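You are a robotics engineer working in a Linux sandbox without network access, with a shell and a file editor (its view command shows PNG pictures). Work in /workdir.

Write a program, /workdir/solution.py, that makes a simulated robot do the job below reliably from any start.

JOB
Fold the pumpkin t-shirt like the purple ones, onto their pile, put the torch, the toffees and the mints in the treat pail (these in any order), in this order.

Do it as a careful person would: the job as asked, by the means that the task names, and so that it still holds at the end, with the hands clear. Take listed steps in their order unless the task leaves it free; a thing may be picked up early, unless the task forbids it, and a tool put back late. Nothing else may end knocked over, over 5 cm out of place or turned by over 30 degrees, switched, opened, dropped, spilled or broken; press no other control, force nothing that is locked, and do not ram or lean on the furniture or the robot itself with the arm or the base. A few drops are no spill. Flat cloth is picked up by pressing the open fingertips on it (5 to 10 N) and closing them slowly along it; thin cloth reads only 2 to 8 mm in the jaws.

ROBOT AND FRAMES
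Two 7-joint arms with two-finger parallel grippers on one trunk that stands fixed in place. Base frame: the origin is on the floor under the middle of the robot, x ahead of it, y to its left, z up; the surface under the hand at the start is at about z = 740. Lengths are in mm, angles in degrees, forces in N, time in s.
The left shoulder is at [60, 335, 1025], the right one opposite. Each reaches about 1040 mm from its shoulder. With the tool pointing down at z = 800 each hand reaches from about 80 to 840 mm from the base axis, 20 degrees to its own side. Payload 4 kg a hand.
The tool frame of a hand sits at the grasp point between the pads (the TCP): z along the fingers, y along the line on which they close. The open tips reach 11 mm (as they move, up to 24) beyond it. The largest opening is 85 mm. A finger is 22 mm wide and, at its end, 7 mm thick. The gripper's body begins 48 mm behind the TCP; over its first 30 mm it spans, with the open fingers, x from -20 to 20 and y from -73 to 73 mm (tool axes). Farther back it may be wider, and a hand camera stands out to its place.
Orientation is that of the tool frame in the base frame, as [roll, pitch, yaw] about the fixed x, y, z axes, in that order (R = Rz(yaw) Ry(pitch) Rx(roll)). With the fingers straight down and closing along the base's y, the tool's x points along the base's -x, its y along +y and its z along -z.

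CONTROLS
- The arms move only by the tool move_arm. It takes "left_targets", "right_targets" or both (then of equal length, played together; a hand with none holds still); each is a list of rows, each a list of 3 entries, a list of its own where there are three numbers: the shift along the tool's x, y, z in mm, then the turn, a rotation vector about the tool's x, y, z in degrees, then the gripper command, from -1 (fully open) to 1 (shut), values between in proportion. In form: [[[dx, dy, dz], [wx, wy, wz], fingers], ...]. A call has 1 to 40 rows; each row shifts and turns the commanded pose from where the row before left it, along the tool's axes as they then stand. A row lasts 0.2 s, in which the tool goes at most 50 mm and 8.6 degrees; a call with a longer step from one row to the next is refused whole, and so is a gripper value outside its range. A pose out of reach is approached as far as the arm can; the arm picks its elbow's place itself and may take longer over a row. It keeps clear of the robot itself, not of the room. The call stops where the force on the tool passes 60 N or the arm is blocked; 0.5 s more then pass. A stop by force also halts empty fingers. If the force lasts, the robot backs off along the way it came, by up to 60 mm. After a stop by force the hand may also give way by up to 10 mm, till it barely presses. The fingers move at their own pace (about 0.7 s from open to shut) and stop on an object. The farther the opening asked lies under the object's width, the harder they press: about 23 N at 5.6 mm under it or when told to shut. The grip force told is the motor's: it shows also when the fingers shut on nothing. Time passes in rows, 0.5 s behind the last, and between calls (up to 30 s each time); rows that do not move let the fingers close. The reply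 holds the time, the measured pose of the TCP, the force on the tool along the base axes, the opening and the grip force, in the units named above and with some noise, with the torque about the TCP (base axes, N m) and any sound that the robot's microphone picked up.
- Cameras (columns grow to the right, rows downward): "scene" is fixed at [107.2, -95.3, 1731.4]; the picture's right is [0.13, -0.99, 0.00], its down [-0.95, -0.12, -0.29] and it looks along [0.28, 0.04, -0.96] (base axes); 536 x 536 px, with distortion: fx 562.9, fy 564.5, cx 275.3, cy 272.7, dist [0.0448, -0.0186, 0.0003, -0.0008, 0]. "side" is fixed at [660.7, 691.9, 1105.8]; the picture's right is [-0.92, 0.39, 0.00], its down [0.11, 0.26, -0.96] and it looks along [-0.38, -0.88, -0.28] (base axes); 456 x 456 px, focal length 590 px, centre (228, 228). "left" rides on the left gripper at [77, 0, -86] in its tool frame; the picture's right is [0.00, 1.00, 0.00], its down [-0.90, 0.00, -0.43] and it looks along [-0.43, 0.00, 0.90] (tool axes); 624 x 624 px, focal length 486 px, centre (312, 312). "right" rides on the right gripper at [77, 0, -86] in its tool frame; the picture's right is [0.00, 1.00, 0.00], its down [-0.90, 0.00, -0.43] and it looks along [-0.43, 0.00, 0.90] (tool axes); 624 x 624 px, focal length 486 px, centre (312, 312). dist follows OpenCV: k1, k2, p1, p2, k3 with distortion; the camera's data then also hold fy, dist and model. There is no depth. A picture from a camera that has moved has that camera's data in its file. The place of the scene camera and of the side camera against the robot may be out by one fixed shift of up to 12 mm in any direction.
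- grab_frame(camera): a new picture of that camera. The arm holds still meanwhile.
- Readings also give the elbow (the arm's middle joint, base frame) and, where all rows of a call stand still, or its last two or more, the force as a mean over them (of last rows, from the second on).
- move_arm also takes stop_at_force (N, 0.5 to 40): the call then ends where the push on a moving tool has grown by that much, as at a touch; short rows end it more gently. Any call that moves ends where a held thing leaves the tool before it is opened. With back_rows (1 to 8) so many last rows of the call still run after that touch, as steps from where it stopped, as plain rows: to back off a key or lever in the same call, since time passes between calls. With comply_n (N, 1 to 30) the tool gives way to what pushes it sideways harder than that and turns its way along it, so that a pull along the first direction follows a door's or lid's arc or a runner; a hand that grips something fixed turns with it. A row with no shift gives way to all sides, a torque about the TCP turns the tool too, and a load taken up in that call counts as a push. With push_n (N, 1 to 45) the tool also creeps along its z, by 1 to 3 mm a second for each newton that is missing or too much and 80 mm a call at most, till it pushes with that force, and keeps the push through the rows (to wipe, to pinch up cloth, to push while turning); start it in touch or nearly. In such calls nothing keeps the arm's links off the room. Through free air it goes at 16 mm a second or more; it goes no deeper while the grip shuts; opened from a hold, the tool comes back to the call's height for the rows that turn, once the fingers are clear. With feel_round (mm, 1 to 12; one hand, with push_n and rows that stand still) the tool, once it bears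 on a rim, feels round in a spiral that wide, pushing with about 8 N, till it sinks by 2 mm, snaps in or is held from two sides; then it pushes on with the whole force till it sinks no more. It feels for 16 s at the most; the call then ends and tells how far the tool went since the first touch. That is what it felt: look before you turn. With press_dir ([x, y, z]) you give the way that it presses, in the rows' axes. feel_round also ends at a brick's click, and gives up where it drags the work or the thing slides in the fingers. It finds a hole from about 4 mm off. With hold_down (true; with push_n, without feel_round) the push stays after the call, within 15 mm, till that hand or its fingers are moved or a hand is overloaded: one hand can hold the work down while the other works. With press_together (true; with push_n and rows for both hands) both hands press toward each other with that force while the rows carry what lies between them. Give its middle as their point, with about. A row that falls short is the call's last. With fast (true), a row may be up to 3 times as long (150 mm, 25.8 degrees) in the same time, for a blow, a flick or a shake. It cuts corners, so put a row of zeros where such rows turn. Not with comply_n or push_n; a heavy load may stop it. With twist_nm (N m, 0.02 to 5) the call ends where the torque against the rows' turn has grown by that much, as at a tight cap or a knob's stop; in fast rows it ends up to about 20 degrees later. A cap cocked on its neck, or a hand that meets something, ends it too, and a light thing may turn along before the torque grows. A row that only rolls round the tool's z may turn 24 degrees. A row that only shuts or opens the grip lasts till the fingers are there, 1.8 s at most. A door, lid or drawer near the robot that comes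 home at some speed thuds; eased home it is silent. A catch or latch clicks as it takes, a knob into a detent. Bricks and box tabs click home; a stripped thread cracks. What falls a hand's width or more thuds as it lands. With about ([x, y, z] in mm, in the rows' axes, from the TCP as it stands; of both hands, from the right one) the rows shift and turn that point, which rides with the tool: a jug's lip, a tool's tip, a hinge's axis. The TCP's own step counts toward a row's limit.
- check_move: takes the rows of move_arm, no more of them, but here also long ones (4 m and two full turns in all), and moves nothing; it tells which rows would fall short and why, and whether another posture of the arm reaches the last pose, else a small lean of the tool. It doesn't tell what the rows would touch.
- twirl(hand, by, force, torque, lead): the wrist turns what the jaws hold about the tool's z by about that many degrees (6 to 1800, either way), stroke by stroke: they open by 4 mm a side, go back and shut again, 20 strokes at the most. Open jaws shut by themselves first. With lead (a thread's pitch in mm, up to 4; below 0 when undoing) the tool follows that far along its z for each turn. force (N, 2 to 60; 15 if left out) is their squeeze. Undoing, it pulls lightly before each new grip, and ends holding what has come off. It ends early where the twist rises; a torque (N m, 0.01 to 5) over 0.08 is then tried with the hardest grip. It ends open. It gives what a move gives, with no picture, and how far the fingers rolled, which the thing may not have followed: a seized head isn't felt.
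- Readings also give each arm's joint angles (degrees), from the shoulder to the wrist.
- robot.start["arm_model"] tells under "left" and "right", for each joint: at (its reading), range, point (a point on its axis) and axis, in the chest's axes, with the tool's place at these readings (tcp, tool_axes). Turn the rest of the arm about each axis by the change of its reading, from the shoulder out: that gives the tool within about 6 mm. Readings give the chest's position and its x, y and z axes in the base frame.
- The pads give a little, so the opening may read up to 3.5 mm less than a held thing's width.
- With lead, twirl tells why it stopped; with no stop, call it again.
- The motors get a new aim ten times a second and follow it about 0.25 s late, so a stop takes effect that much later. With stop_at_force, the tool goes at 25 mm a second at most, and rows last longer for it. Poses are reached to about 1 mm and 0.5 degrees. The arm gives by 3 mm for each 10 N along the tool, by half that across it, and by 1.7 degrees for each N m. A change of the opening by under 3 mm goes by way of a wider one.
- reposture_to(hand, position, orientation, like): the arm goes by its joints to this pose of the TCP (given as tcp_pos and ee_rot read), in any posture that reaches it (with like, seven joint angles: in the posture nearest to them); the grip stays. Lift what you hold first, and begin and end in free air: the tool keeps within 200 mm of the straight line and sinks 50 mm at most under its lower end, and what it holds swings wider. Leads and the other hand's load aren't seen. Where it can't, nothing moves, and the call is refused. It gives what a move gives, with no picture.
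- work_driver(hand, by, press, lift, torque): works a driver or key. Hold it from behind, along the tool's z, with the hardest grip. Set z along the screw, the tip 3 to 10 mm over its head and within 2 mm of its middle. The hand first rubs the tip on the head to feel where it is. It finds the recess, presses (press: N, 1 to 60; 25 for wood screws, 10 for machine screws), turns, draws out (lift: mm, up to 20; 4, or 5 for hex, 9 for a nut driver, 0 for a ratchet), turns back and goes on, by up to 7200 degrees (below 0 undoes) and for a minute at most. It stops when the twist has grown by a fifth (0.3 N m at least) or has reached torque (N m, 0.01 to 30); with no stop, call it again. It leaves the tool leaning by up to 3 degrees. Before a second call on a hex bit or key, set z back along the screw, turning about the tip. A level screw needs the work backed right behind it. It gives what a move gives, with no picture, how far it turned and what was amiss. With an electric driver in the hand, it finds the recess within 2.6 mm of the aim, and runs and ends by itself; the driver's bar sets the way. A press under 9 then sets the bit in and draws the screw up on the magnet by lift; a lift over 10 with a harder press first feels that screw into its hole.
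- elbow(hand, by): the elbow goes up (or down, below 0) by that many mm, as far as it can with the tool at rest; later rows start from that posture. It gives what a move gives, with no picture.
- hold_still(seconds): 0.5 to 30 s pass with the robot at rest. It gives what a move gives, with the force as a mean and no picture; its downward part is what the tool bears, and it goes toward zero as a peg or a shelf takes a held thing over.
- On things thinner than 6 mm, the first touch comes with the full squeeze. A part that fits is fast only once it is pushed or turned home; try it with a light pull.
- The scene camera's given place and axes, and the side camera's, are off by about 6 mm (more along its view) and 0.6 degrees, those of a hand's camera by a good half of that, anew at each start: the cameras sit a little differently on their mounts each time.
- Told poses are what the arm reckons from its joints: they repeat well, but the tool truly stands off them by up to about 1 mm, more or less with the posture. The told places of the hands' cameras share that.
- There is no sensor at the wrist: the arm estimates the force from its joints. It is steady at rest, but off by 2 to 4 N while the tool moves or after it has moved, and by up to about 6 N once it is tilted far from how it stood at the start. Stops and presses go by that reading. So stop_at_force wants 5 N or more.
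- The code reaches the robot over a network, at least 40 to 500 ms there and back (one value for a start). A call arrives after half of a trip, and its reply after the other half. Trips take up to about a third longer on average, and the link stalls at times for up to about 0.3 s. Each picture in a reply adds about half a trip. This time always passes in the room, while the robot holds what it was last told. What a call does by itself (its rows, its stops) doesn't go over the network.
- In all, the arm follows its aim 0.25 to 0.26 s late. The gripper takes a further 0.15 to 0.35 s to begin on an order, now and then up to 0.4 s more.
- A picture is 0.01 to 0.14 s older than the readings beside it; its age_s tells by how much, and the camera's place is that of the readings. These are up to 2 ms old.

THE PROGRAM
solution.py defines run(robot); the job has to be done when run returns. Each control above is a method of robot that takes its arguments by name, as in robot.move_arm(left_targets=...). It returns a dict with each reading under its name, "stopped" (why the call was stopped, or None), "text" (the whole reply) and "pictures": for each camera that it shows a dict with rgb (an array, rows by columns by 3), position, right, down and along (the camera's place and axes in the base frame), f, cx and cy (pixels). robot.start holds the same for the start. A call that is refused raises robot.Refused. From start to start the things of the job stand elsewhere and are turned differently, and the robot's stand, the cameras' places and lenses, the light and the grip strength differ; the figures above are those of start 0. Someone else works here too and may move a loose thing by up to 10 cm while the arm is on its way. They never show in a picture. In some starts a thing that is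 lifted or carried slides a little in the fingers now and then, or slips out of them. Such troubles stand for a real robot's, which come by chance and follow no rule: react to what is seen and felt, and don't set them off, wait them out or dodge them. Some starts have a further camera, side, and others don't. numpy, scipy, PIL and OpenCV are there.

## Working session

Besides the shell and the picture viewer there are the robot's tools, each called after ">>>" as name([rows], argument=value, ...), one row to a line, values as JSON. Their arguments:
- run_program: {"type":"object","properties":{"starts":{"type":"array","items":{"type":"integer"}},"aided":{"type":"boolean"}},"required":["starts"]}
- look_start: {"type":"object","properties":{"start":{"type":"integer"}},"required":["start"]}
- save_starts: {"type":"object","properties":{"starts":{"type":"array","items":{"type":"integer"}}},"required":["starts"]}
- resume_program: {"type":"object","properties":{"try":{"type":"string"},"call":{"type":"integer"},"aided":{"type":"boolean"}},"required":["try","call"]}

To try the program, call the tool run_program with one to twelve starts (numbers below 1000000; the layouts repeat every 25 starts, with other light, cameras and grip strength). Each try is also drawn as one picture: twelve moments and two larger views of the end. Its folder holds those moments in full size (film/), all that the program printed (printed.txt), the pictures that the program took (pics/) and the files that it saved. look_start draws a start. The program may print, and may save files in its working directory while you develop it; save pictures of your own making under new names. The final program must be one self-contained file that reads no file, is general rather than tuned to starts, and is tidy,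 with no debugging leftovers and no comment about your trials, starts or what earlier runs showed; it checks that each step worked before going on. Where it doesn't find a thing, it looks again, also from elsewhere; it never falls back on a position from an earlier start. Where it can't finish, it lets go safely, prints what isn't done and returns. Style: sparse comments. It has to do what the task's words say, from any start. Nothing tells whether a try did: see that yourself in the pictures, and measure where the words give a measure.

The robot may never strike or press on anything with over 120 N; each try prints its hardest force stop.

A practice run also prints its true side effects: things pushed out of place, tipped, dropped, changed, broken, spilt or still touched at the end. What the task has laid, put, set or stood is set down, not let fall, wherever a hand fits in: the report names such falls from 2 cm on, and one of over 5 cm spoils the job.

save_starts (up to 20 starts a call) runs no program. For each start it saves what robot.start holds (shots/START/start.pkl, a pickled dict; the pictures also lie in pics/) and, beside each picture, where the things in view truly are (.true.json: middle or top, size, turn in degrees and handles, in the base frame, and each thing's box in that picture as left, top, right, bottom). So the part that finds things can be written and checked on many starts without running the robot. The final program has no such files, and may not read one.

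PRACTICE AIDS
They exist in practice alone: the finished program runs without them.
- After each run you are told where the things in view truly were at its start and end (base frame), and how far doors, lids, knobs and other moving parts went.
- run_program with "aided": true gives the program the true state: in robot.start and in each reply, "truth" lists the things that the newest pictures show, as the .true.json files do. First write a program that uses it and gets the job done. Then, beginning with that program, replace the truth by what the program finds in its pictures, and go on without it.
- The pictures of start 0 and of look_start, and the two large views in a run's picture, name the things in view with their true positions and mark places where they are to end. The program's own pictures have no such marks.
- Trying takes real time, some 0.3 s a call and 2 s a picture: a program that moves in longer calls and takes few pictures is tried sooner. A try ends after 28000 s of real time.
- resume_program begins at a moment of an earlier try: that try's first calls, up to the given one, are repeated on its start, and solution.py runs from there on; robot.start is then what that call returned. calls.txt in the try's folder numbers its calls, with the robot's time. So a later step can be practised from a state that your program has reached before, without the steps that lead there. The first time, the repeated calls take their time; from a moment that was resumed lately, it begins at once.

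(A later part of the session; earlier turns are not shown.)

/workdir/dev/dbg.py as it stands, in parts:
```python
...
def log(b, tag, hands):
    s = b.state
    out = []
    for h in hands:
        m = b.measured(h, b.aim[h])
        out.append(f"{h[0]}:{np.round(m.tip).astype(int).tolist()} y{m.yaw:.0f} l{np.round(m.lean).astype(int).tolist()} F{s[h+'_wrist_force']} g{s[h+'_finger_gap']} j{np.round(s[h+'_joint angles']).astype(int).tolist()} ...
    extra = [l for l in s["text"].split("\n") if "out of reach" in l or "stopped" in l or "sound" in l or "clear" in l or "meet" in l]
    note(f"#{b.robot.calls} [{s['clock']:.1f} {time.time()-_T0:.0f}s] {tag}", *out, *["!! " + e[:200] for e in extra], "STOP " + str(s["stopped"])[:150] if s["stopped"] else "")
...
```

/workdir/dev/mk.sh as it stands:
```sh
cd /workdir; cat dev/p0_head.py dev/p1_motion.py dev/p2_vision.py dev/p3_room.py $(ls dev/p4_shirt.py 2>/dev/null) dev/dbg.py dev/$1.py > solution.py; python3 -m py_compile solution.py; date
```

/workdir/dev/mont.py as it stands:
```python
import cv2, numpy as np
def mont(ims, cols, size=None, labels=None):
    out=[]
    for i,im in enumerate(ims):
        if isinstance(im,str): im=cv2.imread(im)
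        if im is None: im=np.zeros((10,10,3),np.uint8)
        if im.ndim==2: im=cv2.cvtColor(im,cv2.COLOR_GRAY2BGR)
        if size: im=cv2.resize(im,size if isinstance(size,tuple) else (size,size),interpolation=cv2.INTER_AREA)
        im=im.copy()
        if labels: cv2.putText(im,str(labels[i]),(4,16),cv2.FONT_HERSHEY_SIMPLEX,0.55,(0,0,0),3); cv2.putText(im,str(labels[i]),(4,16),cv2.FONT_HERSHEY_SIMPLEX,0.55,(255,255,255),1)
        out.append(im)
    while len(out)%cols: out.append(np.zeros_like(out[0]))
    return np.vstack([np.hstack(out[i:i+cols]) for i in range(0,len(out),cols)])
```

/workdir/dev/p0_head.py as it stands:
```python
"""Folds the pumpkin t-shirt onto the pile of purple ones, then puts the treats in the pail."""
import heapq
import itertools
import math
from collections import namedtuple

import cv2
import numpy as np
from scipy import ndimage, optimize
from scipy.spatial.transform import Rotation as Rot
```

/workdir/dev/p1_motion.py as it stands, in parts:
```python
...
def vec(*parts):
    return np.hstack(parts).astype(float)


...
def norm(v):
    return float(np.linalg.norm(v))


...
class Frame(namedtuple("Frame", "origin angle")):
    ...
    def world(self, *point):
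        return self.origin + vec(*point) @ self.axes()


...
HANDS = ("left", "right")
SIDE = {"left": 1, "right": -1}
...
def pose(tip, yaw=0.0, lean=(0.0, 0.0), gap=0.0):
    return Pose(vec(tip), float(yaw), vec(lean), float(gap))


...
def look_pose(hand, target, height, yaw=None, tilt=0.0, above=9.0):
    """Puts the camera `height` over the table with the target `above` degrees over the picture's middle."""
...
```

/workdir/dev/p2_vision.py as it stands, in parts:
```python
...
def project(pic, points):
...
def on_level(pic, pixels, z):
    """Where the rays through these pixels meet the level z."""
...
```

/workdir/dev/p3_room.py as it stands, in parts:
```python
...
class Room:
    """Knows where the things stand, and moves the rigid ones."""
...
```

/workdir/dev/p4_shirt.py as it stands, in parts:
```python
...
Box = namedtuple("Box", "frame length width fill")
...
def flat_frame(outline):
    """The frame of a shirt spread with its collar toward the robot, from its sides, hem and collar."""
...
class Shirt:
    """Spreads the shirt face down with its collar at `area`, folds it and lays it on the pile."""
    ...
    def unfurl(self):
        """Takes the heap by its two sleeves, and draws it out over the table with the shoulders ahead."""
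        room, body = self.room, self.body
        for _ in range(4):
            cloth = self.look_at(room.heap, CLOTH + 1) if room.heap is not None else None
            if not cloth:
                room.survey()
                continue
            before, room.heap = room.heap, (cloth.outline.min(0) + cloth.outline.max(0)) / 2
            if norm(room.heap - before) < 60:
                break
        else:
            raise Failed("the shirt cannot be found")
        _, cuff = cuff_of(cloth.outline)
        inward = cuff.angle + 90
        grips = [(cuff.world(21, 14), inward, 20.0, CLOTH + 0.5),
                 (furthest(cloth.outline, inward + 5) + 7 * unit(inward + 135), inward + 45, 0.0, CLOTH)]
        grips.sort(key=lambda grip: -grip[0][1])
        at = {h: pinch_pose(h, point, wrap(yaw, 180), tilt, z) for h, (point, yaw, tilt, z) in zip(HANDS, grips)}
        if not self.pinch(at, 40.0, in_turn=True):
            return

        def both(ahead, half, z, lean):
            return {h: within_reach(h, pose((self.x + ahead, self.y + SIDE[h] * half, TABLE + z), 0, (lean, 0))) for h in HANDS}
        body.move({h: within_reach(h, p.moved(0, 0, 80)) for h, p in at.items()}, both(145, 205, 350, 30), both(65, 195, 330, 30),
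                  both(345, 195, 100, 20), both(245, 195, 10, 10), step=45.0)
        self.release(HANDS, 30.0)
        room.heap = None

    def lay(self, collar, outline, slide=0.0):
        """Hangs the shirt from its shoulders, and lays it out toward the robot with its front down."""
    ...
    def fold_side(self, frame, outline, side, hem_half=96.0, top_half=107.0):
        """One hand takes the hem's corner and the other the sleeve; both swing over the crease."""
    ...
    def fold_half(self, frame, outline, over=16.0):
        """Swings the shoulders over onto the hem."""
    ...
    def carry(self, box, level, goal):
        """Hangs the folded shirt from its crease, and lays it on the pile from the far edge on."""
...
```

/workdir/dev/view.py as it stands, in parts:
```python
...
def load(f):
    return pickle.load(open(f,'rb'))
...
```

```bash
cd /workdir/dev; python3 - <<'EOF'
s=open('p4_shirt.py').read()
s=s.replace("grips.sort(key=lambda grip: -grip[0][1])","grips.sort(key=lambda grip: grip[0][1])").replace("in zip(HANDS, grips)}","in zip(HANDS[::-1], grips)}")
open('p4_shirt.py','w').write(s)
EOF
cat > t_dry.py <<'EOF'
import sys,os,time; os.chdir('/tmp')
exec(''.join(open(f'/workdir/dev/{n}.py').read() for n in ('p0_head','p1_motion','p2_vision','p3_room','p4_shirt')))
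np.set_printoptions(suppress=True, linewidth=200, precision=0)
class FB:
    def __init__(s): s.aim={h:pose((500,SIDE[h]*300,1000)) for h in HANDS}; s.log=[]
    def move(s,*legs,**k):
        for l in legs:
            for h in HANDS:
                if h in l: s.aim[h]=l[h]; s.log.append((h,l[h]))
        return True
    def travel(s,g): s.move(g)
    def rise(s,*a): pass
    def open(s,*a): return True
    def gap(s,h): return 3
def poly(pts):
    pts=np.array(pts,float); return np.vstack([np.linspace(a,b,int(norm(b-a))+1) for a,b in zip(pts,np.roll(pts,-1,0))])
half=[(13,0),(11,25),(4,42),(-1,52),(13,68),(24,90),(41,130),(100,240),(185,200),(160,163),(440,163)]
flat=poly(half+[(s,-t) for s,t in half[::-1]])
strip=poly([(13,0),(-1,52),(25,95),(440,95),(440,-95),(25,-95),(-1,-52)])
def show(tag,b):
    print('  ',tag,*[f"{h[0]}: first y{[p for k,p in b.log if k==h][2].yaw:.0f} {[p for k,p in b.log if k==h][2].lean} max {max(norm(p.lean) for k,p in b.log if k==h):.0f} end {[p for k,p in b.log if k==h][-2].lean}" for h in HANDS if sum(k==h for k,p in b.log)>2]); b.log.clear()
for (x,y),pile in (((345,0),(555,-585)),((345,150),(555,-235)),((441,-205),(655,-835)),((441,0),(655,-535)),((345,-105),(455,-735))):
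    b=FB(); r=Room(b); sh=Shirt(r,(x,y)); print(x,y)
    f=Frame(vec(x,y),0); W=lambda o,f=f:np.array([f.world(p) for p in o])
    t0=time.time(); print('   ',flat_frame(W(flat)),time.time()-t0)
    g=Frame(vec(x+315,y),180)
    for tag,fn in (('lay',lambda:sh.lay(g,W(flat,g),60)),('right',lambda:sh.fold_side(f,W(flat),-1)),('left',lambda:sh.fold_side(f,W(flat),1)),('half',lambda:sh.fold_half(f,W(strip))),
                   ('carry',lambda:sh.carry(Box(Frame(vec(x+330,y),0),225,190,1),740,Frame(vec(pile),0)))):
        try: fn(); show(tag,b)
        except Failed as e: print('  ',tag,e); b.log.clear()
    for h in HANDS: look_pose(h,vec(x+220,y+SIDE[h]*110),480,-SIDE[h]*90)
EOF
python3 t_dry.py
```

```text
345 0
    (Frame(origin=array([345.,  -0.]), angle=2.5021760819039675e-16), 0.28698490840588287) 0.03898143768310547
   lay l: first y-75 [  6. -24.] max 45 end [  0. -20.] r: first y75 [ 6. 24.] max 45 end [ 0. 20.]
   right l: first y-90 [  0. -25.] max 45 end [  0. -45.] r: first y0 [15.  0.] max 33 end [ 26. -20.]
   left l: first y0 [15.  0.] max 32 end [26. 20.] r: first y90 [ 0. 25.] max 45 end [ 0. 45.]
   half l: first y-100 [ -5. -27.] max 27 end [  3. -27.] r: first y100 [-5. 27.] max 27 end [ 3. 27.]
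   carry r: first y-90 [ 0. -0.] max 25 end [20.  0.]
345 150
    (Frame(origin=array([345., 150.]), angle=0.0), 0.28698490840588287) 0.03798818588256836
   lay l: first y-75 [  6. -24.] max 45 end [  0. -20.] r: first y75 [ 6. 24.] max 49 end [ 0. 20.]
   right l: first y-90 [  0. -25.] max 45 end [  0. -45.] r: first y0 [18.  0.] max 37 end [36. -8.]
   left l: first y0 [15.  0.] max 31 end [15. 27.] r: first y90 [ 0. 25.] max 45 end [ 0. 45.]
   half l: first y-100 [ -5. -27.] max 27 end [  0. -27.] r: first y100 [-5. 27.] max 30 end [ 8. 27.]
   carry r: first y-90 [ 0. -0.] max 45 end [20.  0.]
441 -205
    (Frame(origin=array([ 441., -205.]), angle=0.0), 0.28698490840588287) 0.026140689849853516
   lay l: first y-75 [  6. -24.] max 70 end [  0. -20.] r: first y75 [ 6. 24.] max 56 end [ 0. 20.]
   right l: first y-90 [  0. -50.] max 52 end [  0. -45.] r: first y0 [20.  0.] max 39 end [ 27. -27.]
   left l: first y0 [42.  0.] max 60 end [60. -6.] r: first y90 [ 0. 25.] max 45 end [ 0. 45.]
   half l: first y-100 [ -5. -27.] max 42 end [ 33. -27.] r: first y100 [-5. 27.] max 34 end [18. 27.]
   carry r: first y-90 [ 0. -0.] max 52 end [20.  0.]
441 0
    (Frame(origin=array([441.,  -0.]), angle=2.5021760819039675e-16), 0.28698490840588287) 0.028166770935058594
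   lay l: first y-75 [  6. -24.] max 56 end [  0. -20.] r: first y75 [ 6. 24.] max 56 end [ 0. 20.]
   right l: first y-90 [  0. -25.] max 45 end [  0. -45.] r: first y0 [25.  0.] max 43 end [ 40. -16.]
   left l: first y0 [25.  0.] max 43 end [40. 16.] r: first y90 [ 0. 25.] max 45 end [ 0. 45.]
   half l: first y-100 [ -5. -27.] max 34 end [ 18. -27.] r: first y100 [-5. 27.] max 34 end [18. 27.]
   carry r: first y-90 [ 0. -0.] max 40 end [20.  0.]
345 -105
    (Frame(origin=array([ 345., -105.]), angle=0.0), 0.28698490840588287) 0.033296823501586914
   lay l: first y-75 [  6. -24.] max 45 end [  0. -20.] r: first y75 [ 6. 24.] max 45 end [ 0. 20.]
   right l: first y-90 [  0. -25.] max 45 end [  0. -45.] r: first y0 [15.  0.] max 31 end [ 17. -26.]
   left l: first y0 [15.  0.] max 35 end [33. 12.] r: first y90 [ 0. 25.] max 45 end [ 0. 45.]
   half l: first y-100 [ -5. -27.] max 29 end [  5. -27.] r: first y100 [-5. 27.] max 27 end [ 0. 27.]
   carry r: first y-90 [ 0. -0.] max 20 end [20.  0.]
```

```bash
cd /workdir; sh dev/mk.sh e13
```

```text
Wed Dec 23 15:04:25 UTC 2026
```

>>> run_program(starts=[920,906,912,903,850,855,858,866,877,886,896,898], aided=true)

```text
start 920: the program ran to its end; ended at 236 s after 95 calls; force stops 0; side effects: none; picture: runs/018_start920/film.png
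truly, at the start (base frame, mm): pumpkin t-shirt middle [486.0, -110.0, 775.0], its own corners (two of the hem, then the upper outer ends) [[442.0, -121.0, 743.0], [483.0, -123.0, 741.0], [541.0, -176.0, 741.0], [454.0, -11.0, 741.0]], the middle of its top edge [537.0, -89.0, 746.0], 20% lying open; torch middle [511.0, 321.0, 782.0], turned 6.0 degrees; treat pail top [701.0, 324.0, 744.0], turned -126.0 degrees; toffees middle [376.0, 207.0, 755.0], turned -98.0 degrees; mints middle [481.0, 400.0, 752.0], turned 78.0 degrees
truly, at the end (base frame, mm): pumpkin t-shirt middle [469.0, -443.0, 781.0], its own corners (two of the hem, then the upper outer ends) [[654.0, -364.0, 745.0], [677.0, -419.0, 746.0], [430.0, -344.0, 786.0], [396.0, -467.0, 785.0]], the middle of its top edge [403.0, -484.0, 796.0], 39% lying open; torch middle [511.0, 321.0, 782.0], turned 6.0 degrees; treat pail top [701.0, 324.0, 744.0], turned -126.0 degrees; toffees middle [432.0, 268.0, 755.0], turned -102.0 degrees; mints middle [481.0, 400.0, 752.0], turned 78.0 degrees; folded t-shirt middle [505.0, -435.0, 771.0], turned -89.0 degrees; folded t-shirt middle [515.0, -431.0, 750.0], turned -91.0 degrees

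start 906: the program ran to its end; ended at 220 s after 90 calls; force stops 0; side effects: none; picture: runs/018_start906/film.png
truly, at the start (base frame, mm): pumpkin t-shirt middle [561.0, 68.0, 775.0], its own corners (two of the hem, then the upper outer ends) [[521.0, 46.0, 743.0], [561.0, 55.0, 741.0], [630.0, 18.0, 741.0], [505.0, 156.0, 741.0]], the middle of its top edge [605.0, 101.0, 747.0], 21% lying open; torch middle [564.0, 581.0, 782.0], turned 26.0 degrees; treat pail top [722.0, 448.0, 744.0], turned -107.0 degrees; toffees middle [520.0, 297.0, 755.0], turned -96.0 degrees; mints middle [473.0, 512.0, 752.0], turned -8.0 degrees; treat pail middle [722.0, 448.0, 790.0], turned -107.0 degrees
truly, at the end (base frame, mm): pumpkin t-shirt middle [529.0, -336.0, 799.0], its own corners (two of the hem, then the upper outer ends) [[597.0, -323.0, 804.0], [596.0, -352.0, 802.0], [576.0, -362.0, 795.0], [565.0, -256.0, 794.0]], the middle of its top edge [630.0, -339.0, 786.0], 24% lying open; torch middle [564.0, 581.0, 782.0], turned 26.0 degrees; treat pail top [722.0, 448.0, 744.0], turned -107.0 degrees; toffees middle [495.0, 379.0, 755.0], turned -100.0 degrees; mints middle [473.0, 512.0, 752.0], turned -8.0 degrees; folded t-shirt middle [555.0, -334.0, 771.0], turned -89.0 degrees; folded t-shirt middle [565.0, -330.0, 750.0], turned -91.0 degrees

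start 912: the program ran to its end; ended at 233 s after 93 calls; force stops 0; side effects: none; picture: runs/018_start912/film.png
truly, at the start (base frame, mm): pumpkin t-shirt middle [525.0, -101.0, 775.0], its own corners (two of the hem, then the upper outer ends) [[481.0, -90.0, 743.0], [517.0, -110.0, 741.0], [543.0, -184.0, 741.0], [543.0, 2.0, 741.0]], the middle of its top edge [580.0, -106.0, 746.0], 20% lying open; torch middle [456.0, 259.0, 782.0], turned -146.0 degrees; treat pail top [632.0, 262.0, 744.0], turned -90.0 degrees; toffees middle [478.0, 109.0, 755.0], turned -47.0 degrees; mints middle [333.0, 272.0, 752.0], turned 173.0 degrees; treat pail middle [632.0, 262.0, 790.0], turned -90.0 degrees
truly, at the end (base frame, mm): pumpkin t-shirt middle [503.0, -534.0, 800.0], its own corners (two of the hem, then the upper outer ends) [[572.0, -501.0, 784.0], [563.0, -570.0, 783.0], [614.0, -581.0, 788.0], [589.0, -434.0, 759.0]], the middle of its top edge [583.0, -558.0, 787.0], 25% lying open; torch middle [456.0, 259.0, 782.0], turned -146.0 degrees; treat pail top [632.0, 262.0, 744.0], turned -90.0 degrees; toffees middle [508.0, 335.0, 755.0], turned -48.0 degrees; mints middle [333.0, 272.0, 752.0], turned 173.0 degrees; folded t-shirt middle [505.0, -534.0, 771.0], turned -89.0 degrees; folded t-shirt middle [515.0, -530.0, 750.0], turned -91.0 degrees

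start 903: the program ran to its end; ended at 254 s after 116 calls; force stops 0; side effects: none; picture: runs/018_start903/film.png
truly, at the start (base frame, mm): pumpkin t-shirt middle [605.0, 165.0, 775.0], its own corners (two of the hem, then the upper outer ends) [[561.0, 153.0, 743.0], [602.0, 152.0, 741.0], [661.0, 100.0, 741.0], [571.0, 264.0, 741.0]], the middle of its top edge [656.0, 187.0, 746.0], 21% lying open; torch middle [495.0, 284.0, 782.0], turned 105.0 degrees; treat pail top [700.0, 426.0, 744.0], turned -107.0 degrees; toffees middle [436.0, 688.0, 755.0], turned 118.0 degrees; mints middle [516.0, 381.0, 752.0], turned -92.0 degrees; treat pail middle [700.0, 426.0, 790.0], turned -107.0 degrees
truly, at the end (base frame, mm): pumpkin t-shirt middle [540.0, -233.0, 800.0], its own corners (two of the hem, then the upper outer ends) [[613.0, -222.0, 813.0], [620.0, -261.0, 783.0], [576.0, -179.0, 814.0], [550.0, -164.0, 782.0]], the middle of its top edge [643.0, -255.0, 796.0], 23% lying open; torch middle [419.0, 508.0, 782.0], turned 107.0 degrees; treat pail top [709.0, 560.0, 744.0], turned -112.0 degrees; toffees middle [436.0, 688.0, 755.0], turned 118.0 degrees; mints middle [524.0, 521.0, 752.0], turned -98.0 degrees; folded t-shirt middle [555.0, -235.0, 771.0], turned -89.0 degrees; folded t-shirt middle [565.0, -231.0, 750.0], turned -91.0 degrees

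start 850: the program ran to its end; ended at 287 s after 134 calls; force stops 0; side effects: none; picture: runs/018_start850/film.png
truly, at the start (base frame, mm): pumpkin t-shirt middle [573.0, -347.0, 775.0], its own corners (two of the hem, then the upper outer ends) [[528.0, -357.0, 743.0], [570.0, -359.0, 741.0], [626.0, -414.0, 741.0], [544.0, -247.0, 741.0]], the middle of its top edge [625.0, -327.0, 746.0], 21% lying open; torch middle [402.0, 203.0, 782.0], turned 5.0 degrees; treat pail top [551.0, -10.0, 744.0], turned 165.0 degrees; toffees middle [498.0, 201.0, 755.0], turned -78.0 degrees; mints middle [336.0, 12.0, 752.0], turned 129.0 degrees; treat pail middle [551.0, -10.0, 790.0], turned 165.0 degrees
truly, at the end (base frame, mm): pumpkin t-shirt middle [498.0, -686.0, 800.0], its own corners (two of the hem, then the upper outer ends) [[587.0, -683.0, 788.0], [524.0, -720.0, 788.0], [544.0, -670.0, 815.0], [579.0, -584.0, 772.0]], the middle of its top edge [578.0, -703.0, 783.0], 28% lying open; torch middle [706.0, 312.0, 782.0], turned 9.0 degrees; treat pail top [554.0, 372.0, 744.0], turned 162.0 degrees; toffees middle [704.0, 407.0, 755.0], turned -105.0 degrees; mints middle [809.0, 325.0, 752.0], turned 134.0 degrees; folded t-shirt middle [505.0, -684.0, 771.0], turned -89.0 degrees; folded t-shirt middle [515.0, -680.0, 750.0], turned -91.0 degrees

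start 855: the program ran to its end; ended at 368 s after 134 calls; force stops 0; side effects: none; picture: runs/018_start855/film.png
truly, at the start (base frame, mm): pumpkin t-shirt middle [728.0, -419.0, 775.0], its own corners (two of the hem, then the upper outer ends) [[684.0, -433.0, 743.0], [725.0, -432.0, 741.0], [787.0, -481.0, 741.0], [689.0, -322.0, 741.0]], the middle of its top edge [778.0, -395.0, 746.0], 21% lying open; torch middle [489.0, -286.0, 782.0], turned -123.0 degrees; treat pail top [694.0, -152.0, 744.0], turned -92.0 degrees; toffees middle [541.0, 82.0, 755.0], turned -176.0 degrees; mints middle [504.0, -146.0, 752.0], turned 150.0 degrees; treat pail middle [694.0, -152.0, 790.0], turned -92.0 degrees
truly, at the end (base frame, mm): pumpkin t-shirt middle [648.0, -828.0, 796.0], its own corners (two of the hem, then the upper outer ends) [[724.0, -810.0, 783.0], [691.0, -869.0, 796.0], [693.0, -784.0, 800.0], [730.0, -785.0, 783.0]], the middle of its top edge [759.0, -880.0, 793.0], 30% lying open; torch middle [466.0, 237.0, 782.0], turned -120.0 degrees; treat pail top [683.0, 221.0, 744.0], turned -96.0 degrees; toffees middle [524.0, 167.0, 755.0], turned 176.0 degrees; mints middle [838.0, 222.0, 752.0], turned 157.0 degrees; folded t-shirt middle [655.0, -834.0, 771.0], turned -89.0 degrees; folded t-shirt middle [665.0, -830.0, 750.0], turned -91.0 degrees

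start 858: the program ran to its end; ended at 257 s after 124 calls; force stops 0; side effects: none; picture: runs/018_start858/film.png
truly, at the start (base frame, mm): pumpkin t-shirt middle [503.0, -121.0, 775.0], its own corners (two of the hem, then the upper outer ends) [[464.0, -145.0, 743.0], [504.0, -135.0, 741.0], [574.0, -169.0, 741.0], [444.0, -36.0, 741.0]], the middle of its top edge [547.0, -87.0, 747.0], 21% lying open; torch middle [258.0, 202.0, 782.0], turned 54.0 degrees; treat pail top [575.0, 238.0, 744.0], turned -56.0 degrees; toffees middle [423.0, 314.0, 755.0], turned 164.0 degrees; mints middle [354.0, 158.0, 752.0], turned -36.0 degrees; treat pail middle [575.0, 238.0, 790.0], turned -56.0 degrees
truly, at the end (base frame, mm): pumpkin t-shirt middle [435.0, -439.0, 801.0], its own corners (two of the hem, then the upper outer ends) [[520.0, -393.0, 820.0], [529.0, -451.0, 802.0], [465.0, -459.0, 791.0], [411.0, -371.0, 782.0]], the middle of its top edge [538.0, -440.0, 802.0], 24% lying open; torch middle [436.0, 405.0, 782.0], turned 53.0 degrees; treat pail top [573.0, 375.0, 744.0], turned -55.0 degrees; toffees middle [423.0, 314.0, 755.0], turned 164.0 degrees; mints middle [393.0, 507.0, 752.0], turned -33.0 degrees; folded t-shirt middle [455.0, -435.0, 771.0], turned -89.0 degrees; folded t-shirt middle [465.0, -431.0, 750.0], turned -91.0 degrees

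start 866: the program ran to its end; ended at 295 s after 125 calls; force stops 0; side effects: none; picture: runs/018_start866/film.png
truly, at the start (base frame, mm): pumpkin t-shirt middle [609.0, 61.0, 775.0], its own corners (two of the hem, then the upper outer ends) [[563.0, 65.0, 743.0], [602.0, 50.0, 741.0], [640.0, -18.0, 741.0], [609.0, 166.0, 741.0]], the middle of its top edge [664.0, 65.0, 746.0], 21% lying open; torch middle [466.0, 294.0, 782.0], turned 150.0 degrees; treat pail top [678.0, 364.0, 744.0], turned -68.0 degrees; toffees middle [471.0, 569.0, 755.0], turned -51.0 degrees; mints middle [422.0, 399.0, 752.0], turned -5.0 degrees; treat pail middle [678.0, 364.0, 790.0], turned -68.0 degrees
truly, at the end (base frame, mm): pumpkin t-shirt middle [659.0, -300.0, 785.0], its own corners (two of the hem, then the upper outer ends) [[808.0, -284.0, 747.0], [768.0, -365.0, 755.0], [482.0, -292.0, 742.0], [787.0, -256.0, 760.0]], the middle of its top edge [574.0, -292.0, 783.0], 30% lying open; torch middle [422.0, 496.0, 782.0], turned 150.0 degrees; treat pail top [673.0, 482.0, 744.0], turned -69.0 degrees; toffees middle [471.0, 569.0, 755.0], turned -51.0 degrees; mints middle [512.0, 464.0, 752.0], turned 1.0 degrees; folded t-shirt middle [605.0, -284.0, 771.0], turned -89.0 degrees; folded t-shirt middle [615.0, -280.0, 750.0], turned -91.0 degrees

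start 877: the program ran to its end; ended at 298 s after 129 calls; force stops 0; side effects: none; picture: runs/018_start877/film.png
truly, at the start (base frame, mm): pumpkin t-shirt middle [625.0, -214.0, 775.0], its own corners (two of the hem, then the upper outer ends) [[586.0, -237.0, 743.0], [626.0, -227.0, 741.0], [696.0, -262.0, 741.0], [567.0, -128.0, 741.0]], the middle of its top edge [669.0, -180.0, 746.0], 21% lying open; torch middle [572.0, 39.0, 782.0], turned 42.0 degrees; treat pail top [716.0, 56.0, 744.0], turned -118.0 degrees; toffees middle [543.0, 297.0, 755.0], turned -171.0 degrees; mints middle [639.0, 216.0, 752.0], turned -67.0 degrees
truly, at the end (base frame, mm): pumpkin t-shirt middle [641.0, -626.0, 798.0], its own corners (two of the hem, then the upper outer ends) [[662.0, -599.0, 783.0], [677.0, -626.0, 799.0], [679.0, -692.0, 782.0], [715.0, -567.0, 783.0]], the middle of its top edge [741.0, -657.0, 783.0], 28% lying open; torch middle [465.0, 328.0, 782.0], turned 41.0 degrees; treat pail top [717.0, 371.0, 744.0], turned -120.0 degrees; toffees middle [570.0, 377.0, 755.0], turned -179.0 degrees; mints middle [480.0, 432.0, 752.0], turned -63.0 degrees; folded t-shirt middle [655.0, -634.0, 771.0], turned -89.0 degrees; folded t-shirt middle [665.0, -630.0, 750.0], turned -91.0 degrees

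start 886: the program ran to its end; ended at 284 s after 133 calls; force stops 0; side effects: none; picture: runs/018_start886/film.png
truly, at the start (base frame, mm): pumpkin t-shirt middle [474.0, -386.0, 775.0], its own corners (two of the hem, then the upper outer ends) [[428.0, -389.0, 743.0], [468.0, -398.0, 741.0], [515.0, -461.0, 741.0], [460.0, -283.0, 741.0]], the middle of its top edge [528.0, -375.0, 747.0], 21% lying open; torch middle [362.0, 15.0, 782.0], turned -15.0 degrees; treat pail top [441.0, -157.0, 744.0], turned 89.0 degrees; toffees middle [521.0, -9.0, 755.0], turned 25.0 degrees; mints middle [280.0, -99.0, 752.0], turned 177.0 degrees; treat pail middle [441.0, -157.0, 790.0], turned 89.0 degrees; folded t-shirt middle [455.0, -735.0, 771.0], turned -89.0 degrees; folded t-shirt middle [465.0, -731.0, 750.0], turned -91.0 degrees
truly, at the end (base frame, mm): pumpkin t-shirt middle [430.0, -733.0, 800.0], its own corners (two of the hem, then the upper outer ends) [[500.0, -720.0, 798.0], [499.0, -748.0, 810.0], [460.0, -702.0, 814.0], [452.0, -704.0, 797.0]], the middle of its top edge [539.0, -728.0, 796.0], 24% lying open; torch middle [586.0, 261.0, 782.0], turned -23.0 degrees; treat pail top [442.0, 318.0, 744.0], turned 93.0 degrees; toffees middle [677.0, 266.0, 755.0], turned 26.0 degrees; mints middle [586.0, 364.0, 752.0], turned -177.0 degrees; folded t-shirt middle [455.0, -735.0, 771.0], turned -89.0 degrees; folded t-shirt middle [465.0, -731.0, 750.0], turned -91.0 degrees

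start 896: the program ran to its end; ended at 305 s after 129 calls; force stops 0; side effects: none; picture: runs/018_start896/film.png
truly, at the start (base frame, mm): pumpkin t-shirt middle [745.0, -250.0, 775.0], its own corners (two of the hem, then the upper outer ends) [[705.0, -272.0, 743.0], [745.0, -263.0, 741.0], [815.0, -300.0, 741.0], [689.0, -162.0, 741.0]], the middle of its top edge [789.0, -217.0, 746.0], 21% lying open; torch middle [633.0, 242.0, 782.0], turned 92.0 degrees; treat pail top [676.0, 72.0, 744.0], turned 10.0 degrees; toffees middle [480.0, -44.0, 755.0], turned 141.0 degrees; mints middle [506.0, 105.0, 752.0], turned -98.0 degrees; treat pail middle [676.0, 72.0, 790.0], turned 10.0 degrees
truly, at the end (base frame, mm): pumpkin t-shirt middle [614.0, -631.0, 802.0], its own corners (two of the hem, then the upper outer ends) [[700.0, -631.0, 805.0], [671.0, -642.0, 796.0], [631.0, -659.0, 797.0], [586.0, -566.0, 792.0]], the middle of its top edge [729.0, -639.0, 789.0], 24% lying open; torch middle [526.0, 312.0, 782.0], turned 98.0 degrees; treat pail top [682.0, 370.0, 744.0], turned 14.0 degrees; toffees middle [824.0, 315.0, 755.0], turned 169.0 degrees; mints middle [481.0, 400.0, 752.0], turned -96.0 degrees; folded t-shirt middle [655.0, -634.0, 771.0], turned -89.0 degrees; folded t-shirt middle [665.0, -630.0, 750.0], turned -91.0 degrees

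start 898: the program ran to its end; ended at 301 s after 120 calls; force stops 0; side effects: none; picture: runs/018_start898/film.png
truly, at the start (base frame, mm): pumpkin t-shirt middle [503.0, -95.0, 775.0], its own corners (two of the hem, then the upper outer ends) [[458.0, -103.0, 743.0], [499.0, -107.0, 741.0], [553.0, -164.0, 741.0], [477.0, 6.0, 741.0]], the middle of its top edge [555.0, -77.0, 746.0], 21% lying open; torch middle [466.0, 386.0, 782.0], turned 19.0 degrees; treat pail top [619.0, 184.0, 744.0], turned -56.0 degrees; toffees middle [369.0, -11.0, 755.0], turned 162.0 degrees; mints middle [298.0, 40.0, 752.0], turned -83.0 degrees; treat pail middle [619.0, 184.0, 790.0], turned -56.0 degrees
truly, at the end (base frame, mm): pumpkin t-shirt middle [435.0, -538.0, 802.0], its own corners (two of the hem, then the upper outer ends) [[501.0, -509.0, 790.0], [494.0, -570.0, 793.0], [483.0, -530.0, 815.0], [455.0, -474.0, 793.0]], the middle of its top edge [536.0, -548.0, 799.0], 23% lying open; torch middle [466.0, 386.0, 782.0], turned 19.0 degrees; treat pail top [614.0, 379.0, 744.0], turned -57.0 degrees; toffees middle [507.0, 473.0, 755.0], turned 166.0 degrees; mints middle [409.0, 451.0, 752.0], turned -83.0 degrees; folded t-shirt middle [455.0, -535.0, 771.0], turned -89.0 degrees; folded t-shirt middle [465.0, -531.0, 750.0], turned -91.0 degrees
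```

```bash
cd /workdir; cat > dev/cl.py <<'EOF'
"""montage of the shirt looks: cl.py RUN size starts [columns]"""
import sys,os,glob,pickle; sys.path.insert(0,'/workdir/dev')
exec(''.join(open(f'/workdir/dev/{n}.py').read() for n in ('p0_head','p1_motion','p2_vision')))
from mont import mont
def ortho(pics,c,z,half,size):
    k=np.linspace(half,-half,size); y,x=np.meshgrid(c[1]+k,c[0]+k); g=np.stack([x,y,np.full_like(x,z)],-1)
    L=[cv2.remap(p['rgb'],project(p,g).astype(np.float32),None,cv2.INTER_LINEAR) for p in pics]
    return np.where((y>c[1])[...,None],L[0],L[-1])[...,::-1]
def axis(p,z): return on_level(p,[(312,312-486*math.tan(math.radians(9 if z<760 else 5)))],740)[0]
def looks(r):
    ds=[(os.path.basename(f)[1:4],pickle.load(open(f,'rb'))) for f in sorted(glob.glob(r+'/v*pkl'))]
    out=[]
    for i,(n,d) in enumerate(ds):
        w=d['who']
        if w.startswith('look_at') and 'unfurl' not in w: out.append((n,[d['pic']],axis(d['pic'],795),795,180))
        elif w.split('<')[0]=='look' and i+1<len(ds) and ds[i+1][1]['who']==w and d['pic']['position'][1]>ds[i+1][1]['pic']['position'][1]:
            ps=[d['pic'],ds[i+1][1]['pic']]; out.append((n,ps,(axis(ps[0],742)+axis(ps[1],742))/2,743,270))
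    return out
if __name__=='__main__':
    run,size=sys.argv[1],int(sys.argv[2]); sel=eval(sys.argv[3]) if len(sys.argv)>3 and sys.argv[3]!='all' else None
    pick=eval(sys.argv[4]) if len(sys.argv)>4 else None; per=int(sys.argv[5]) if len(sys.argv)>5 else 1
    rows=[]
    for r in sorted(glob.glob(f'/workdir/runs/{run}_*'),key=lambda r:int(r.split('start')[-1])):
        k=int(r.split('start')[-1])
        if sel and k not in sel: continue
        L=looks(r)
        if pick: L=[L[i] for i in pick if -len(L)<=i<len(L)]
        rows.append([(f'{k} {n}',ortho(ps,c,z,h,size)) for n,ps,c,z,h in L])
    w=max(map(len,rows)); cells=[c for r in rows for c in r+[('',np.zeros((9,9,3),np.uint8))]*(w-len(r))]
    cv2.imwrite('/workdir/viz/m.png',mont([c[1] for c in cells],w*per,size,[c[0] for c in cells]))
EOF
python3 dev/cl.py 018 260 "(850,855,858,866,877,886)"; for k in 850 855 858 866 877 886 896 898 903 906 912 920; do echo == $k; grep "SHIRT" runs/018_start$k/log.txt | sed 's/SHIRT //; s/np.float64//g; s/Frame(origin=array//g; s/\(\.[0-9][0-9]\)[0-9]*/\1/g' | grep -v "^goal\|^unfurled" | cut -c1-190; done
```

```text
== 850
collar ([726.6,   6. ]), angle=182.95) 4.37
laid V1 ([304.2, -17.5]), angle=2.60) 3.8 area 143240 printed 0 s -1.0 438.0 sides [[170, 194, 188, 158, 157, 149], [-168, -244, -213, -163, -162, -159]]
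side area 107891 printed 0 s -1.0 440.0 sides [[166, 193, 187, 155, 153, 146], [-87, -87, -89, -91, -95, -105]]
side area 79082 printed 0 s -3.0 441.0 sides [[80, 84, 89, 95, 101, 110], [-88, -90, -88, -89, -91, -97]]
half Box(frame=([661.7,   2.5]), angle=8.74), length=(232.79), width=(215.38), fill=(0.86)) area 43575 printed 2629
piled [0.5 6.2] -9.2 ((226.02), (209.30), (0.75)) area 36102 printed 2585
== 855
collar ([ 802.3, -149. ]), angle=179.08) 6.99
laid V1 ([ 415.7, -158.8]), angle=-2.31) 7.9 area 137727 printed 0 s 1.0 411.0 sides [[204, 229, 197, 155, 158, 150], [-196, -224, -160, -164, -163, -158]]
side area 101196 printed 3 s -13.0 416.0 sides [[189, 235, 199, 150, 151, 146], [-76, -77, -79, -81, -86, -91]]
side area 65779 printed 0 s -12.0 419.0 sides [[61, 71, 78, 85, 90, 93], [-76, -77, -80, -82, -83, -84]]
half Box(frame=([ 765.8, -171.4]), angle=0.83), length=(244.01), width=(185.98), fill=(0.85)) area 39070 printed 2527
piled [-3.   9.5] -0.2 ((242.0), (205.0), (0.84)) area 42429 printed 2812
== 858
collar ([718.7,  10.1]), angle=183.48) 1.99
laid V1 ([303.7,  -7.7]), angle=2.19) 3.9 area 141181 printed 7 s -3.0 439.0 sides [[161, 188, 181, 152, 153, 152], [-175, -242, -214, -159, -162, -161]]
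side area 102215 printed 0 s -5.0 440.0 sides [[158, 188, 181, 148, 149, 148], [-76, -78, -79, -83, -88, -95]]
side area 73103 printed 0 s -0.0 440.0 sides [[82, 88, 87, 91, 94, 93], [-75, -79, -81, -83, -86, -90]]
half Box(frame=([652.9,  27.1]), angle=1.30), length=(231.57), width=(228.75), fill=(0.78)) area 42087 printed 2788
piled [-7.3 -0.1] 0.7 ((222.81), (187.44), (0.82)) area 34730 printed 2584
== 866
collar ([771.8, 106.5]), angle=178.85) 2.37
laid V1 ([349.8, 100.3]), angle=0.55) 2.9 area 135852 printed 0 s -1.0 436.0 sides [[171, 187, 181, 160, 158, 150], [-164, -183, -182, -153, -157, -157]]
side area 108013 printed 0 s -2.0 437.0 sides [[165, 188, 180, 157, 155, 144], [-76, -92, -92, -95, -107, -114]]
side area 78776 printed 0 s -4.0 438.0 sides [[65, 74, 84, 92, 101, 110], [-87, -100, -97, -96, -101, -103]]
half Box(frame=([524.7, 116.1]), angle=13.32), length=(397.50), width=(221.45), fill=(0.81)) area 72396 printed 0
piled [18.5  7.7] -13.4 ((329.39), (188.71), (0.58)) area 36688 printed 0
== 877
collar ([825.7,  -1. ]), angle=177.07) 2.59
laid V2 ([390.4,  -7.9]), angle=-0.01) 2.6 area 139902 printed 0 s -6.0 442.0 sides [[168, 190, 196, 161, 162, 157], [-155, -193, -196, -156, -156, -155]]
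side area 105488 printed 0 s -3.0 445.0 sides [[159, 189, 191, 156, 154, 151], [-78, -79, -81, -86, -90, -93]]
side area 73292 printed 0 s 2.0 448.0 sides [[78, 83, 85, 89, 91, 98], [-79, -81, -81, -83, -85, -84]]
half Box(frame=([751.8,   9.5]), angle=1.41), length=(249.41), width=(206.29), fill=(0.79)) area 41111 printed 2694
piled [-7. 15.] 0.1 ((244.00), (200.0), (0.79)) area 38984 printed 2169
== 886
collar ([731.7, -45. ]), angle=180.63) 3.49
laid V2 ([296. , -62.9]), angle=2.54) 3.4 area 148157 printed 0 s -1.0 443.0 sides [[164, 223, 211, 163, 162, 152], [-172, -244, -217, -162, -160, -156]]
side area 108667 printed 0 s -0.0 448.0 sides [[157, 220, 212, 159, 157, 148], [-76, -79, -81, -84, -88, -93]]
side area 72729 printed 0 s -0.0 451.0 sides [[84, 83, 83, 85, 89, 95], [-76, -79, -80, -82, -84, -84]]
half Box(frame=([649.4, -47. ]), angle=2.33), length=(232.07), width=(183.31), fill=(0.90)) area 38747 printed 3130
piled [-14.5   0. ] 1.5 ((216.89), (170.22), (0.92)) area 34337 printed 2972
== 896
collar ([836.6,  -6. ]), angle=178.26) 4.17
laid V2 ([391.2,  -5.6]), angle=-2.32) 3.2 area 146132 printed 0 s -5.0 448.0 sides [[167, 238, 222, 166, 163, 156], [-152, -180, -197, -155, -157, -159]]
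side area 112025 printed 0 s -3.0 448.0 sides [[158, 230, 223, 160, 156, 147], [-74, -88, -88, -88, -90, -95]]
side area 71594 printed 0 s 3.0 451.0 sides [[69, 74, 75, 81, 84, 94], [-77, -88, -90, -86, -83, -82]]
half Box(frame=([739.7, -24.9]), angle=-0.88), length=(239.41), width=(177.67), fill=(0.88)) area 37893 printed 2781
piled [-26.3   6.8] -8.8 ((238.42), (167.49), (0.83)) area 33736 printed 3222
== 898
collar ([720.9,  18.7]), angle=182.73) 2.64
laid V2 ([296.3,  -9.2]), angle=-1.73) 1.3 area 143604 printed 3 s -4.0 441.0 sides [[177, 204, 194, 163, 163, 157], [-144, -204, -211, -159, -160, -159]]
side area 106890 printed 0 s -3.0 445.0 sides [[168, 203, 189, 158, 156, 150], [-78, -84, -85, -76, -91, -97]]
side area 76028 printed 0 s -1.0 447.0 sides [[75, 81, 84, 89, 95, 111], [-77, -84, -85, -85, -86, -87]]
half Box(frame=([653.6,  -7.2]), angle=-3.41), length=(236.89), width=(209.16), fill=(0.85)) area 42515 printed 2695
piled [-11.7 -19.1] 1.5 ((213.83), (187.75), (0.76)) area 31224 printed 2049
== 903
collar ([731.8, 187.2]), angle=176.82) 4.47
laid V0 ([295.8, 187.9]), angle=-2.36) 3.5 area 141627 printed 0 s -5.0 439.0 sides [[166, 193, 188, 156, 156, 148], [-181, -242, -206, -159, -160, -157]]
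side area 101480 printed 0 s -6.0 441.0 sides [[159, 195, 185, 152, 151, 145], [-72, -75, -76, -78, -83, -91]]
side area 69056 printed 0 s -6.0 442.0 sides [[73, 80, 82, 87, 89, 86], [-72, -75, -75, -78, -78, -80]]
half Box(frame=([643.5, 188.1]), angle=-3.06), length=(235.09), width=(200.64), fill=(0.82)) area 39434 printed 2860
piled [-6.  -4.6] 0.6 ((218.0), (174.99), (0.84)) area 32580 printed 1991
== 906
collar ([733.4,  68.1]), angle=180.49) 5.80
laid V0 ([296.9,  50.4]), angle=-1.21) 3.5 area 141990 printed 0 s -5.0 443.0 sides [[178, 202, 197, 164, 163, 158], [-153, -190, -196, -157, -157, -157]]
side area 106959 printed 0 s -3.0 443.0 sides [[171, 204, 196, 160, 158, 154], [-73, -75, -76, -81, -87, -94]]
side area 71340 printed 0 s -0.0 448.0 sides [[78, 81, 82, 85, 87, 92], [-73, -76, -76, -79, -83, -84]]
half Box(frame=([659. ,  51.3]), angle=-1.10), length=(243.89), width=(192.06), fill=(0.84)) area 39863 printed 2944
piled [-13.7   0.9] 1.7 ((222.49), (175.25), (0.85)) area 33738 printed 2427
== 912
collar ([727.7, -95.3]), angle=182.13) 2.98
laid V0 ([ 294.5, -109.2]), angle=1.32) 2.5 area 145238 printed 0 s -5.0 441.0 sides [[161, 198, 192, 159, 160, 161], [-163, -216, -213, -167, -167, -164]]
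side area 110137 printed 0 s -5.0 443.0 sides [[154, 199, 192, 156, 156, 155], [-89, -90, -91, -91, -98, -101]]
side area 79613 printed 0 s -5.0 446.0 sides [[80, 88, 89, 95, 96, 97], [-89, -91, -92, -91, -95, -96]]
half Box(frame=([ 650.8, -107.3]), angle=0.89), length=(251.84), width=(213.39), fill=(0.79)) area 43353 printed 1555
piled [-7.8 -8.8] 10.9 ((229.22), (206.57), (0.74)) area 35759 printed 1899
== 920
collar ([707. , -38.7]), angle=186.81) 5.14
laid V0 ([326.3,  45.7]), angle=-1.51) 4.5 area 111247 printed 0 s 7.0 389.0 sides [[114, 81, 107, 131, 58], [-291, -298, -277, -210, -176]]
side area 66408 printed 1077 s -6.0 388.0 sides [[119, 84, 108, 129, 74], [-90, -96, -94, -91, -88]]
side area 63341 printed 1066 s -4.0 389.0 sides [[117, 83, 96, 105, 82], [-91, -95, -92, -87, -84]]
half Box(frame=([517.5,  54.8]), angle=0.0), length=(389.0), width=(215.0), fill=(0.74)) area 62927 printed 973
piled [-7.6 -4.3] -7.5 ((328.81), (181.18), (0.81)) area 49044 printed 374
```

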